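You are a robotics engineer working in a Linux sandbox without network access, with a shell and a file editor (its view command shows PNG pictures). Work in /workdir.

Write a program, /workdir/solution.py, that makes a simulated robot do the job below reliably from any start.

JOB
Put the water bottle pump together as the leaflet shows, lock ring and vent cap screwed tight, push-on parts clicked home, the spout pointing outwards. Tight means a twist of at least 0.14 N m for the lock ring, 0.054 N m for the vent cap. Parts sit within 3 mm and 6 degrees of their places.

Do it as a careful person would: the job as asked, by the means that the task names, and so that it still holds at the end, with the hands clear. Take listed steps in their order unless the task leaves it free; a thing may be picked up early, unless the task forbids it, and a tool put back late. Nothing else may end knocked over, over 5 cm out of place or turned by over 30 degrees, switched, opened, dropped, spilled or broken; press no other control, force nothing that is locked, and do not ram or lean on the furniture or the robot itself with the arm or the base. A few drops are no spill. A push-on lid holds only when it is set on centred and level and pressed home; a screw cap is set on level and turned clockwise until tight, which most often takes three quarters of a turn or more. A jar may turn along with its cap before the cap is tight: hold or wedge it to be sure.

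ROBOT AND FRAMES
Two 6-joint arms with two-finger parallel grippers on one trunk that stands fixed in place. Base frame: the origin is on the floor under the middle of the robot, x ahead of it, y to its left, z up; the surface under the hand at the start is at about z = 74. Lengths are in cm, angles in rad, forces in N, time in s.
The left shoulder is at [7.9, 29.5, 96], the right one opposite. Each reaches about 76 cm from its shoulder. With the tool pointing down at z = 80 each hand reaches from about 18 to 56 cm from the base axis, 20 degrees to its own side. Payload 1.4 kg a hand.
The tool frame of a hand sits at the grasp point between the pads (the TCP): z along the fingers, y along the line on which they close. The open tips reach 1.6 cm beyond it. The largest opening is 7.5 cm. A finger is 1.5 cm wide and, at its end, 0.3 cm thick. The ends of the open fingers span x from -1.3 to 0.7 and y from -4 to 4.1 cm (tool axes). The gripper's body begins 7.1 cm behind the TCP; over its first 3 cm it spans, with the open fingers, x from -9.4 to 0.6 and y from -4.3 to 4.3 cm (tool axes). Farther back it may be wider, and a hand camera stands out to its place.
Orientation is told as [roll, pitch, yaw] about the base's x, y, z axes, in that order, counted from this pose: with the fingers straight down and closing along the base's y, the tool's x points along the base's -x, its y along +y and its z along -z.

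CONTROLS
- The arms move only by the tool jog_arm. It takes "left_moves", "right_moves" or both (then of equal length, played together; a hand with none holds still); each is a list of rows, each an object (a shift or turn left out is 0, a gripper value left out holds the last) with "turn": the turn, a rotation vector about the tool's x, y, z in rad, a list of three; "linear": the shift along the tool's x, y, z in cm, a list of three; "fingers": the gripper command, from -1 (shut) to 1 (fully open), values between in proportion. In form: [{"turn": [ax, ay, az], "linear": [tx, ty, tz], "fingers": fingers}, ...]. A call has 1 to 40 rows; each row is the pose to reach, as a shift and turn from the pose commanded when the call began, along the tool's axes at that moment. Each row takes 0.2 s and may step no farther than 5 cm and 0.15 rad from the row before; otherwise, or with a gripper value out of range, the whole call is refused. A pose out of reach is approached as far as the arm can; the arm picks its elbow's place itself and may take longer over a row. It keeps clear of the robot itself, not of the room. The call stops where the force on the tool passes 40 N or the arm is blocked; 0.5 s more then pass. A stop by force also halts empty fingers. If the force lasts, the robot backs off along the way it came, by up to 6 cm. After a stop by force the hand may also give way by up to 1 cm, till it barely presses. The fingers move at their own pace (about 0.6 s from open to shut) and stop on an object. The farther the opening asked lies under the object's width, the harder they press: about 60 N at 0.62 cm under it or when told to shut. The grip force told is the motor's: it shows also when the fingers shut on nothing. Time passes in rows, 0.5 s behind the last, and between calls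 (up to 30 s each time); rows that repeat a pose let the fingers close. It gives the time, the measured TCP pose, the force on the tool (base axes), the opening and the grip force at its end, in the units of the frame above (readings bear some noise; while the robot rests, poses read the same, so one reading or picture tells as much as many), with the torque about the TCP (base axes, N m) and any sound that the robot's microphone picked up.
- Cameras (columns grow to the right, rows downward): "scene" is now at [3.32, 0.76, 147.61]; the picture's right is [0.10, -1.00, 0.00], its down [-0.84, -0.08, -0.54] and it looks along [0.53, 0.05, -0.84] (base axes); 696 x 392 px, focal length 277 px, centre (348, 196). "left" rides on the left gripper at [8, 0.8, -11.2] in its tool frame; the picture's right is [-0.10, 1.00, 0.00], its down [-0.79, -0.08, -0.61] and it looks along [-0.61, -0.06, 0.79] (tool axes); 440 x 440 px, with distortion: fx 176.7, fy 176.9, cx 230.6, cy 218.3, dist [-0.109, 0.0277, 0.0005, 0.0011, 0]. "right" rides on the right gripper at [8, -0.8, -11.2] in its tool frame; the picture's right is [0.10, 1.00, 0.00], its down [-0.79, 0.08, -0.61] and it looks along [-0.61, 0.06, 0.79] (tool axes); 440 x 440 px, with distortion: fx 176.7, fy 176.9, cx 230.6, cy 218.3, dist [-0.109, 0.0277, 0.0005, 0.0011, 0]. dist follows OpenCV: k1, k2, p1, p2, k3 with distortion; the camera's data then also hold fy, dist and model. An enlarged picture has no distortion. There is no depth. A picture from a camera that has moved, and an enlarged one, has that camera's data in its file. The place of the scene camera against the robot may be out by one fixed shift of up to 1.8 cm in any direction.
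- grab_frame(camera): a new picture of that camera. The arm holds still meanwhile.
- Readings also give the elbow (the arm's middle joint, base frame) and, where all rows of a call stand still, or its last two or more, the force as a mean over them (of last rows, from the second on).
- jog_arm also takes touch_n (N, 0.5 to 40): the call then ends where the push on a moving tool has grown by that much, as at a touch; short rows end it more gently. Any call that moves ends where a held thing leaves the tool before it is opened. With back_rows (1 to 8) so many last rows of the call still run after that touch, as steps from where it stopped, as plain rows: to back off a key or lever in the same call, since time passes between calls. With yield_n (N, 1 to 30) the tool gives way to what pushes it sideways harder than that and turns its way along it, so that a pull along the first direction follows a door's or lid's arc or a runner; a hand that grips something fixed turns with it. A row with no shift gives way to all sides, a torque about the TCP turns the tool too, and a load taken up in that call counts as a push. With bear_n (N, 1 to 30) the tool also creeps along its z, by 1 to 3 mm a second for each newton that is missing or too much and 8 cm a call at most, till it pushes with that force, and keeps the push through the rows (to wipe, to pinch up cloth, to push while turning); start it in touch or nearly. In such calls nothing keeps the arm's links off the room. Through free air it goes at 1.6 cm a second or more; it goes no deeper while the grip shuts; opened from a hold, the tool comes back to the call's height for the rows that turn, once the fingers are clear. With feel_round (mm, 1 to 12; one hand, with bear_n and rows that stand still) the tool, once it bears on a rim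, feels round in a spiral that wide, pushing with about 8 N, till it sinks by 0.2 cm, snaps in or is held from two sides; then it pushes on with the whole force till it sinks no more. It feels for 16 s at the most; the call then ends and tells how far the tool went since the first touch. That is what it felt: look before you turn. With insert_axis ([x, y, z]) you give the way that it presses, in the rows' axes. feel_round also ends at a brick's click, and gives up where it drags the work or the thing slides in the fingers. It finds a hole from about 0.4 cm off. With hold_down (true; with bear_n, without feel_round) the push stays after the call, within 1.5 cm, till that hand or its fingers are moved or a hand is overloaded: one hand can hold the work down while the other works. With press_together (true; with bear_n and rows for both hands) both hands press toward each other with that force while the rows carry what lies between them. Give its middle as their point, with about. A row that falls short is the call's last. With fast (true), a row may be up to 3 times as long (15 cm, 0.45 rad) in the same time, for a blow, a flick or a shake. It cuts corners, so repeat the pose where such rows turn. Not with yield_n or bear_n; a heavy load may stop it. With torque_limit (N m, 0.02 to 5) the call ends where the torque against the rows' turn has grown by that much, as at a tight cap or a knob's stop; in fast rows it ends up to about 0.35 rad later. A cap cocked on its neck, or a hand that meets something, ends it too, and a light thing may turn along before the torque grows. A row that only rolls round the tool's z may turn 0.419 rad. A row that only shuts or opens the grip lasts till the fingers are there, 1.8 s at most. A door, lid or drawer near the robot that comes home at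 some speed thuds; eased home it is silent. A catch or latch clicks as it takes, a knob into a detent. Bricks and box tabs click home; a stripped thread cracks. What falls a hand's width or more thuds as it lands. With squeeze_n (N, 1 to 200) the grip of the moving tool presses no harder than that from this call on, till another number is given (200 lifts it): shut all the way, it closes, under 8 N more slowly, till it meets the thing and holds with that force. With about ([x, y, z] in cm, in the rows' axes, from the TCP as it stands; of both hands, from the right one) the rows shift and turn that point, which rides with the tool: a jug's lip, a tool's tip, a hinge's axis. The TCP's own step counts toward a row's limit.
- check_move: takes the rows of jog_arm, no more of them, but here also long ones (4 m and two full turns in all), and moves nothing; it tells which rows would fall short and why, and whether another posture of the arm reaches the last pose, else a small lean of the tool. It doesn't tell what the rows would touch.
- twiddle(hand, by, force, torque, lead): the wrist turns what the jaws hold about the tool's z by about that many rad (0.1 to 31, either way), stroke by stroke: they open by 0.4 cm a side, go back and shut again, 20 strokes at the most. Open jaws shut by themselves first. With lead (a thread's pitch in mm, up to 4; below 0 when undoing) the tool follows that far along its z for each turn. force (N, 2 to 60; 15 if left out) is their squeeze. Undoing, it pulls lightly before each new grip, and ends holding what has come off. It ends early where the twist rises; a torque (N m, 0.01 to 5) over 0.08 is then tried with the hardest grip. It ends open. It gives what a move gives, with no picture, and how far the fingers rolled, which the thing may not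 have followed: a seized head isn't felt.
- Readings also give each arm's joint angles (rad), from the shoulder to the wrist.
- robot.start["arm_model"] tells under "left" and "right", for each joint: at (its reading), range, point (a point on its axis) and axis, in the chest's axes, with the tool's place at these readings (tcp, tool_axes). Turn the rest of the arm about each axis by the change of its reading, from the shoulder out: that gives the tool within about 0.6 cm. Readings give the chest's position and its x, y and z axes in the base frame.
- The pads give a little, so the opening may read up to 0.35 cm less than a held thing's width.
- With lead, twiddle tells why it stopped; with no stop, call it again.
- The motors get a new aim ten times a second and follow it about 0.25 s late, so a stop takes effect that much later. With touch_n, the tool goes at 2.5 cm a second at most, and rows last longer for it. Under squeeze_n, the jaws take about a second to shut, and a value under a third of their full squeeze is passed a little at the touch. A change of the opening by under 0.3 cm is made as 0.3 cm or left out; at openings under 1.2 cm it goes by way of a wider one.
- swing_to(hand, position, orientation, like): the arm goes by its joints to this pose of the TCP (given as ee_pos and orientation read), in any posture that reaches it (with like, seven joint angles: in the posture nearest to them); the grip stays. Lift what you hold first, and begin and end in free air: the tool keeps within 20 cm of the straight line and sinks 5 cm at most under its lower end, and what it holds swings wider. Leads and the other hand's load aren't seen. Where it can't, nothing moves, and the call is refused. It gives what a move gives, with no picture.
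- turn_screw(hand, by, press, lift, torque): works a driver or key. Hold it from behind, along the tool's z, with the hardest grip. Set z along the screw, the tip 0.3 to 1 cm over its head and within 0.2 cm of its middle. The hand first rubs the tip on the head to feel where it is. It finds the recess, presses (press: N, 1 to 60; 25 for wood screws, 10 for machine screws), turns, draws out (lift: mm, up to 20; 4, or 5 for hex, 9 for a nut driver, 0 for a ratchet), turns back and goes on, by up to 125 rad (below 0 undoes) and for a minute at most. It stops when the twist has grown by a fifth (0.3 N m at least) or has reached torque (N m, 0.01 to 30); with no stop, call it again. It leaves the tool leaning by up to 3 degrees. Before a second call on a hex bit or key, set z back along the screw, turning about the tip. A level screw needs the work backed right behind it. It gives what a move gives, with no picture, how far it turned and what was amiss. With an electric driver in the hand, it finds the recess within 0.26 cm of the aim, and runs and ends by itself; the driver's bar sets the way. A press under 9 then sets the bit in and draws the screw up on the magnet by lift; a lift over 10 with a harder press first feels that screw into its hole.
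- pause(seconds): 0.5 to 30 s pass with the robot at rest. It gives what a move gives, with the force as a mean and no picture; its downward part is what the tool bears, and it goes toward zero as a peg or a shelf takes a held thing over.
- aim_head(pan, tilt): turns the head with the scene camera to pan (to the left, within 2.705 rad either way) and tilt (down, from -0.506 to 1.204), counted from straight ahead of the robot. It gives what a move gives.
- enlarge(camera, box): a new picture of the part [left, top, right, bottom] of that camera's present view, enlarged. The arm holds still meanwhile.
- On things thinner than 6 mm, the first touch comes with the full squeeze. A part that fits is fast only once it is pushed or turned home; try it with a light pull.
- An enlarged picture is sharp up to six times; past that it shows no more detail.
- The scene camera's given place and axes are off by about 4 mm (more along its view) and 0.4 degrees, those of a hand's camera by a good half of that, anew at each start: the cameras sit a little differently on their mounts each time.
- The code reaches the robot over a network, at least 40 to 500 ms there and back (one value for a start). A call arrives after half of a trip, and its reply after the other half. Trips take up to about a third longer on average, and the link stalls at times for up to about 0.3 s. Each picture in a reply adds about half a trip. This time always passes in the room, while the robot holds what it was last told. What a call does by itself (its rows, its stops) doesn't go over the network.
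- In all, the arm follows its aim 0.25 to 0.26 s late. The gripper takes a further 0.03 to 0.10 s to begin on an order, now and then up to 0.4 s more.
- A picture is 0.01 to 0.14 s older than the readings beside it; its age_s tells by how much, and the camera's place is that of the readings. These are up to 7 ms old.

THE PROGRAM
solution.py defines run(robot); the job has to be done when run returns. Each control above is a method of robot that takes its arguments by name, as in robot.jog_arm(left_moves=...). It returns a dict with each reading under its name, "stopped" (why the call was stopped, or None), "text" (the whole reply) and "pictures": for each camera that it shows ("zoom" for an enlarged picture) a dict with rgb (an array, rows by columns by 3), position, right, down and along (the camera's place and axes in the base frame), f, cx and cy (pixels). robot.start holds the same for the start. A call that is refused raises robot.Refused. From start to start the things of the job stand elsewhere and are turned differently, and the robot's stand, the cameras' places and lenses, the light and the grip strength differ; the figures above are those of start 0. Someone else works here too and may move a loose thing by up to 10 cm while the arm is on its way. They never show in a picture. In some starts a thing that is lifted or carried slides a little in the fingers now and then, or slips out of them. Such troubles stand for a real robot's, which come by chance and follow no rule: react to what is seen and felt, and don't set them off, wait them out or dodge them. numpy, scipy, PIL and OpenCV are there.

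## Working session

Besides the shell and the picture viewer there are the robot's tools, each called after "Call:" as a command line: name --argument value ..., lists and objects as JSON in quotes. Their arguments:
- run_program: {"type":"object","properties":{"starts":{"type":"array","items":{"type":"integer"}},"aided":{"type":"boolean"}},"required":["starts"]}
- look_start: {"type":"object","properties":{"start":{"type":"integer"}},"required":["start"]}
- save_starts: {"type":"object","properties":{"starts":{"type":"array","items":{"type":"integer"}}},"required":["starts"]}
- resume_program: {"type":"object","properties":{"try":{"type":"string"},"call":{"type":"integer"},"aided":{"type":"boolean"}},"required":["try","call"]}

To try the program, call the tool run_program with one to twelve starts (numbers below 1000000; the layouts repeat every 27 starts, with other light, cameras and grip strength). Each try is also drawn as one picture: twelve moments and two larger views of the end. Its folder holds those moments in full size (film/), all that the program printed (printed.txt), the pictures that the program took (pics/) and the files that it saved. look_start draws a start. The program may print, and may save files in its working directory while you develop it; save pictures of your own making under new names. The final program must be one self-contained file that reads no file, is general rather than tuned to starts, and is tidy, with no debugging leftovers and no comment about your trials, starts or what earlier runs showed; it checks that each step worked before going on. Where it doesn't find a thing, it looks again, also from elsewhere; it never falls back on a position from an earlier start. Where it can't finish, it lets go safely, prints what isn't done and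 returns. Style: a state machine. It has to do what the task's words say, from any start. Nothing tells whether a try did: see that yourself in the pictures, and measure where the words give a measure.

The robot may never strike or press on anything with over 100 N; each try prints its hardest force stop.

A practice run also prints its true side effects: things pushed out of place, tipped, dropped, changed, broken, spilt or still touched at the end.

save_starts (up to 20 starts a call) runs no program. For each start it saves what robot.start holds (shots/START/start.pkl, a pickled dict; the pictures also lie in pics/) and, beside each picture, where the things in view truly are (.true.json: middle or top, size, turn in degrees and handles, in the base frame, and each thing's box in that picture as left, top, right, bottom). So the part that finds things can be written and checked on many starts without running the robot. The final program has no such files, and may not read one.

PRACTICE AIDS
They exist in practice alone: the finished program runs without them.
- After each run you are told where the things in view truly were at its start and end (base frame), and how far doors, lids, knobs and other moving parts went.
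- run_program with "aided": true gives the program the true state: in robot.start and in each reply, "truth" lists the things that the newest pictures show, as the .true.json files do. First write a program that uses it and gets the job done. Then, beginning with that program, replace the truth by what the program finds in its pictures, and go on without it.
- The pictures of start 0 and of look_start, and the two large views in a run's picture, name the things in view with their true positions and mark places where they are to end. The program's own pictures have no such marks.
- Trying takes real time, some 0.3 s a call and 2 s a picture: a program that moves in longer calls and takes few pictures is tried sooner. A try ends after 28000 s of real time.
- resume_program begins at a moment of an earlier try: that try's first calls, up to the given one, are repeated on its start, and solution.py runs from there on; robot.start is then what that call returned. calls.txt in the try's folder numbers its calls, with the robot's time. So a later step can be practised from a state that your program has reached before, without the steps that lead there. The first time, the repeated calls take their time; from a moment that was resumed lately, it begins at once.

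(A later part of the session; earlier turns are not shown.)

View /workdir/tmp/ends_059.png

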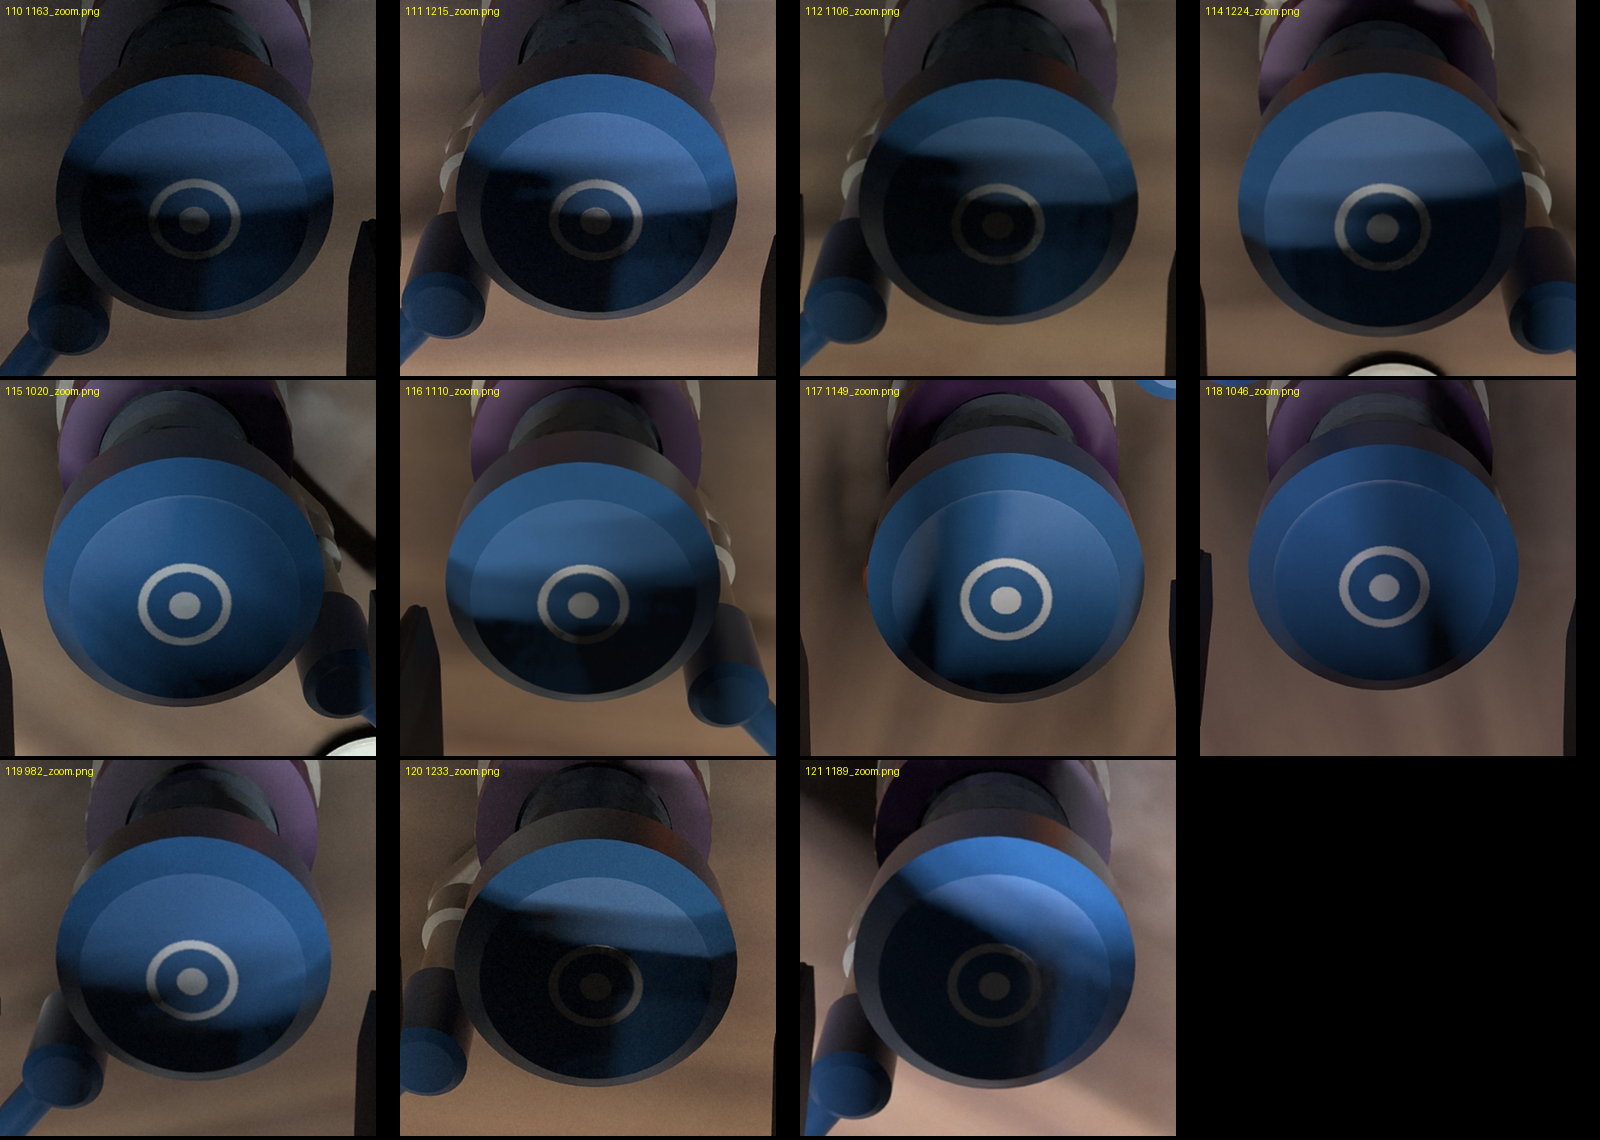

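View /workdir/tmp/spout_113.png

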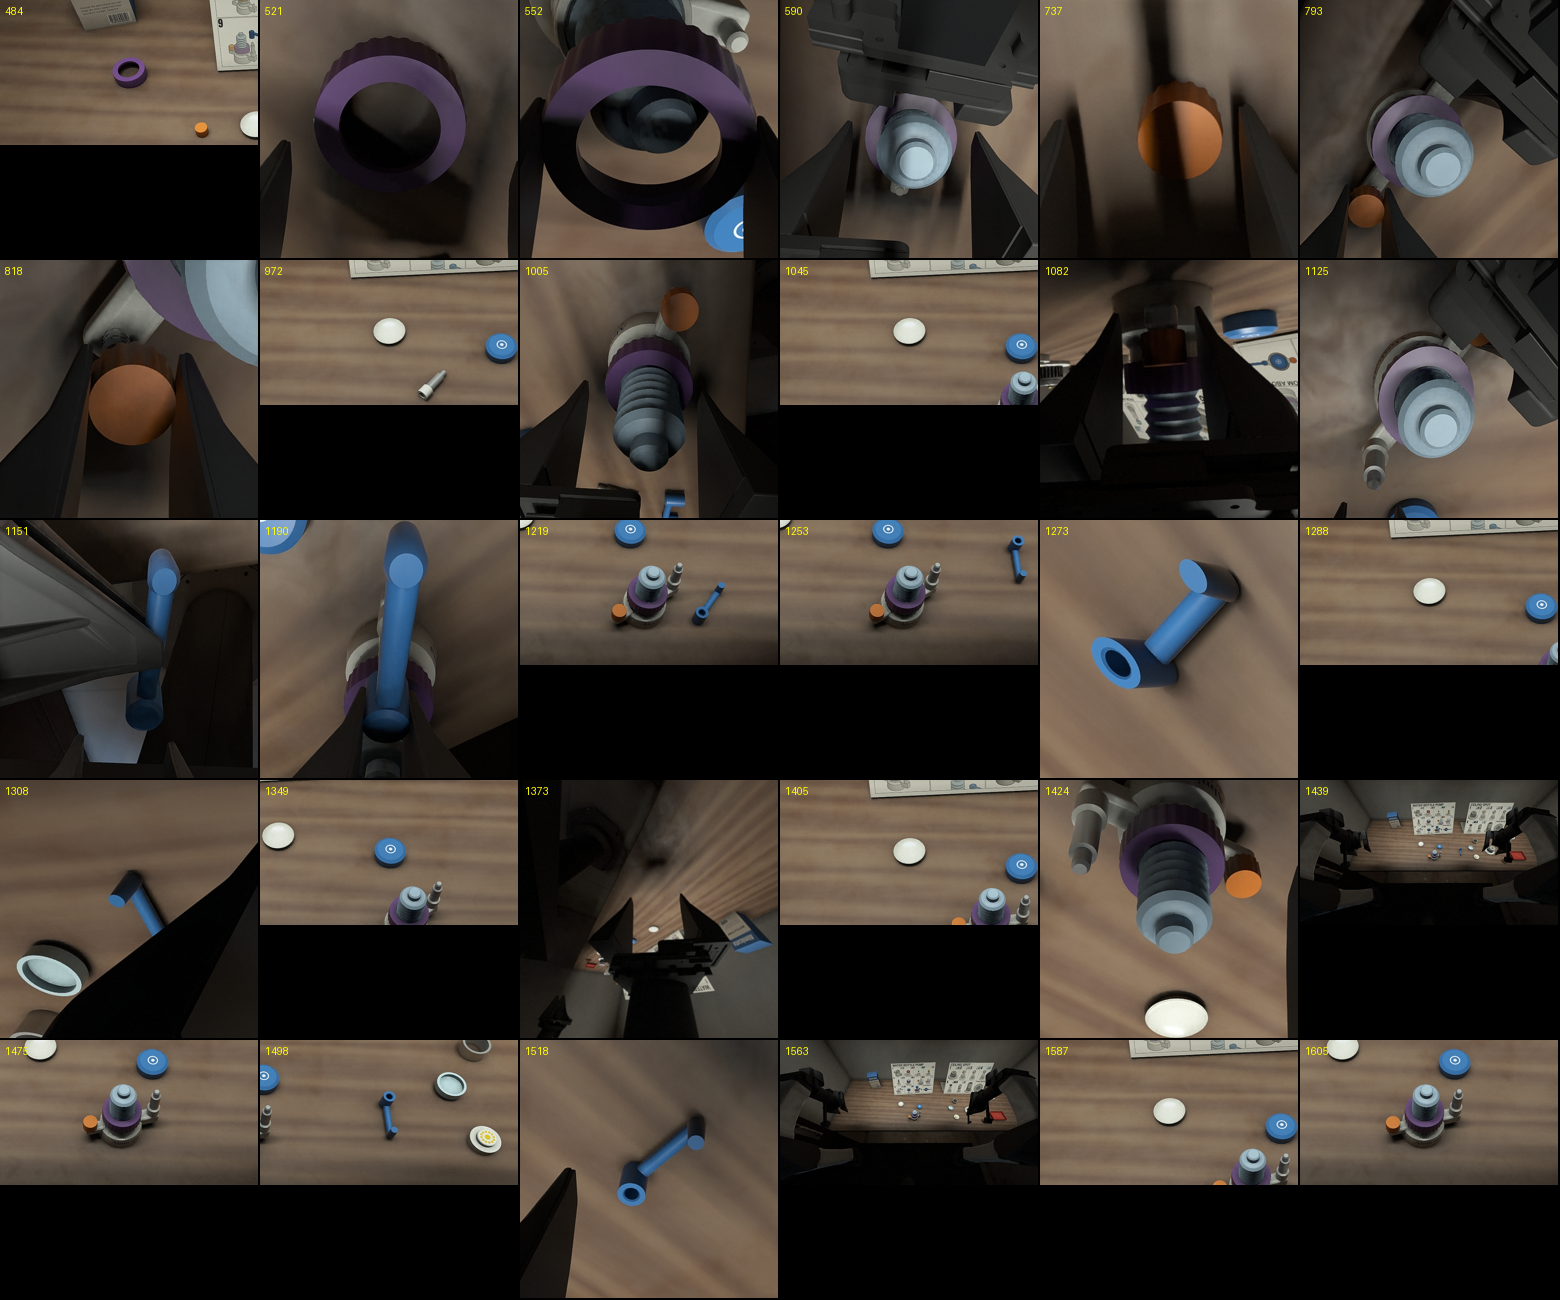

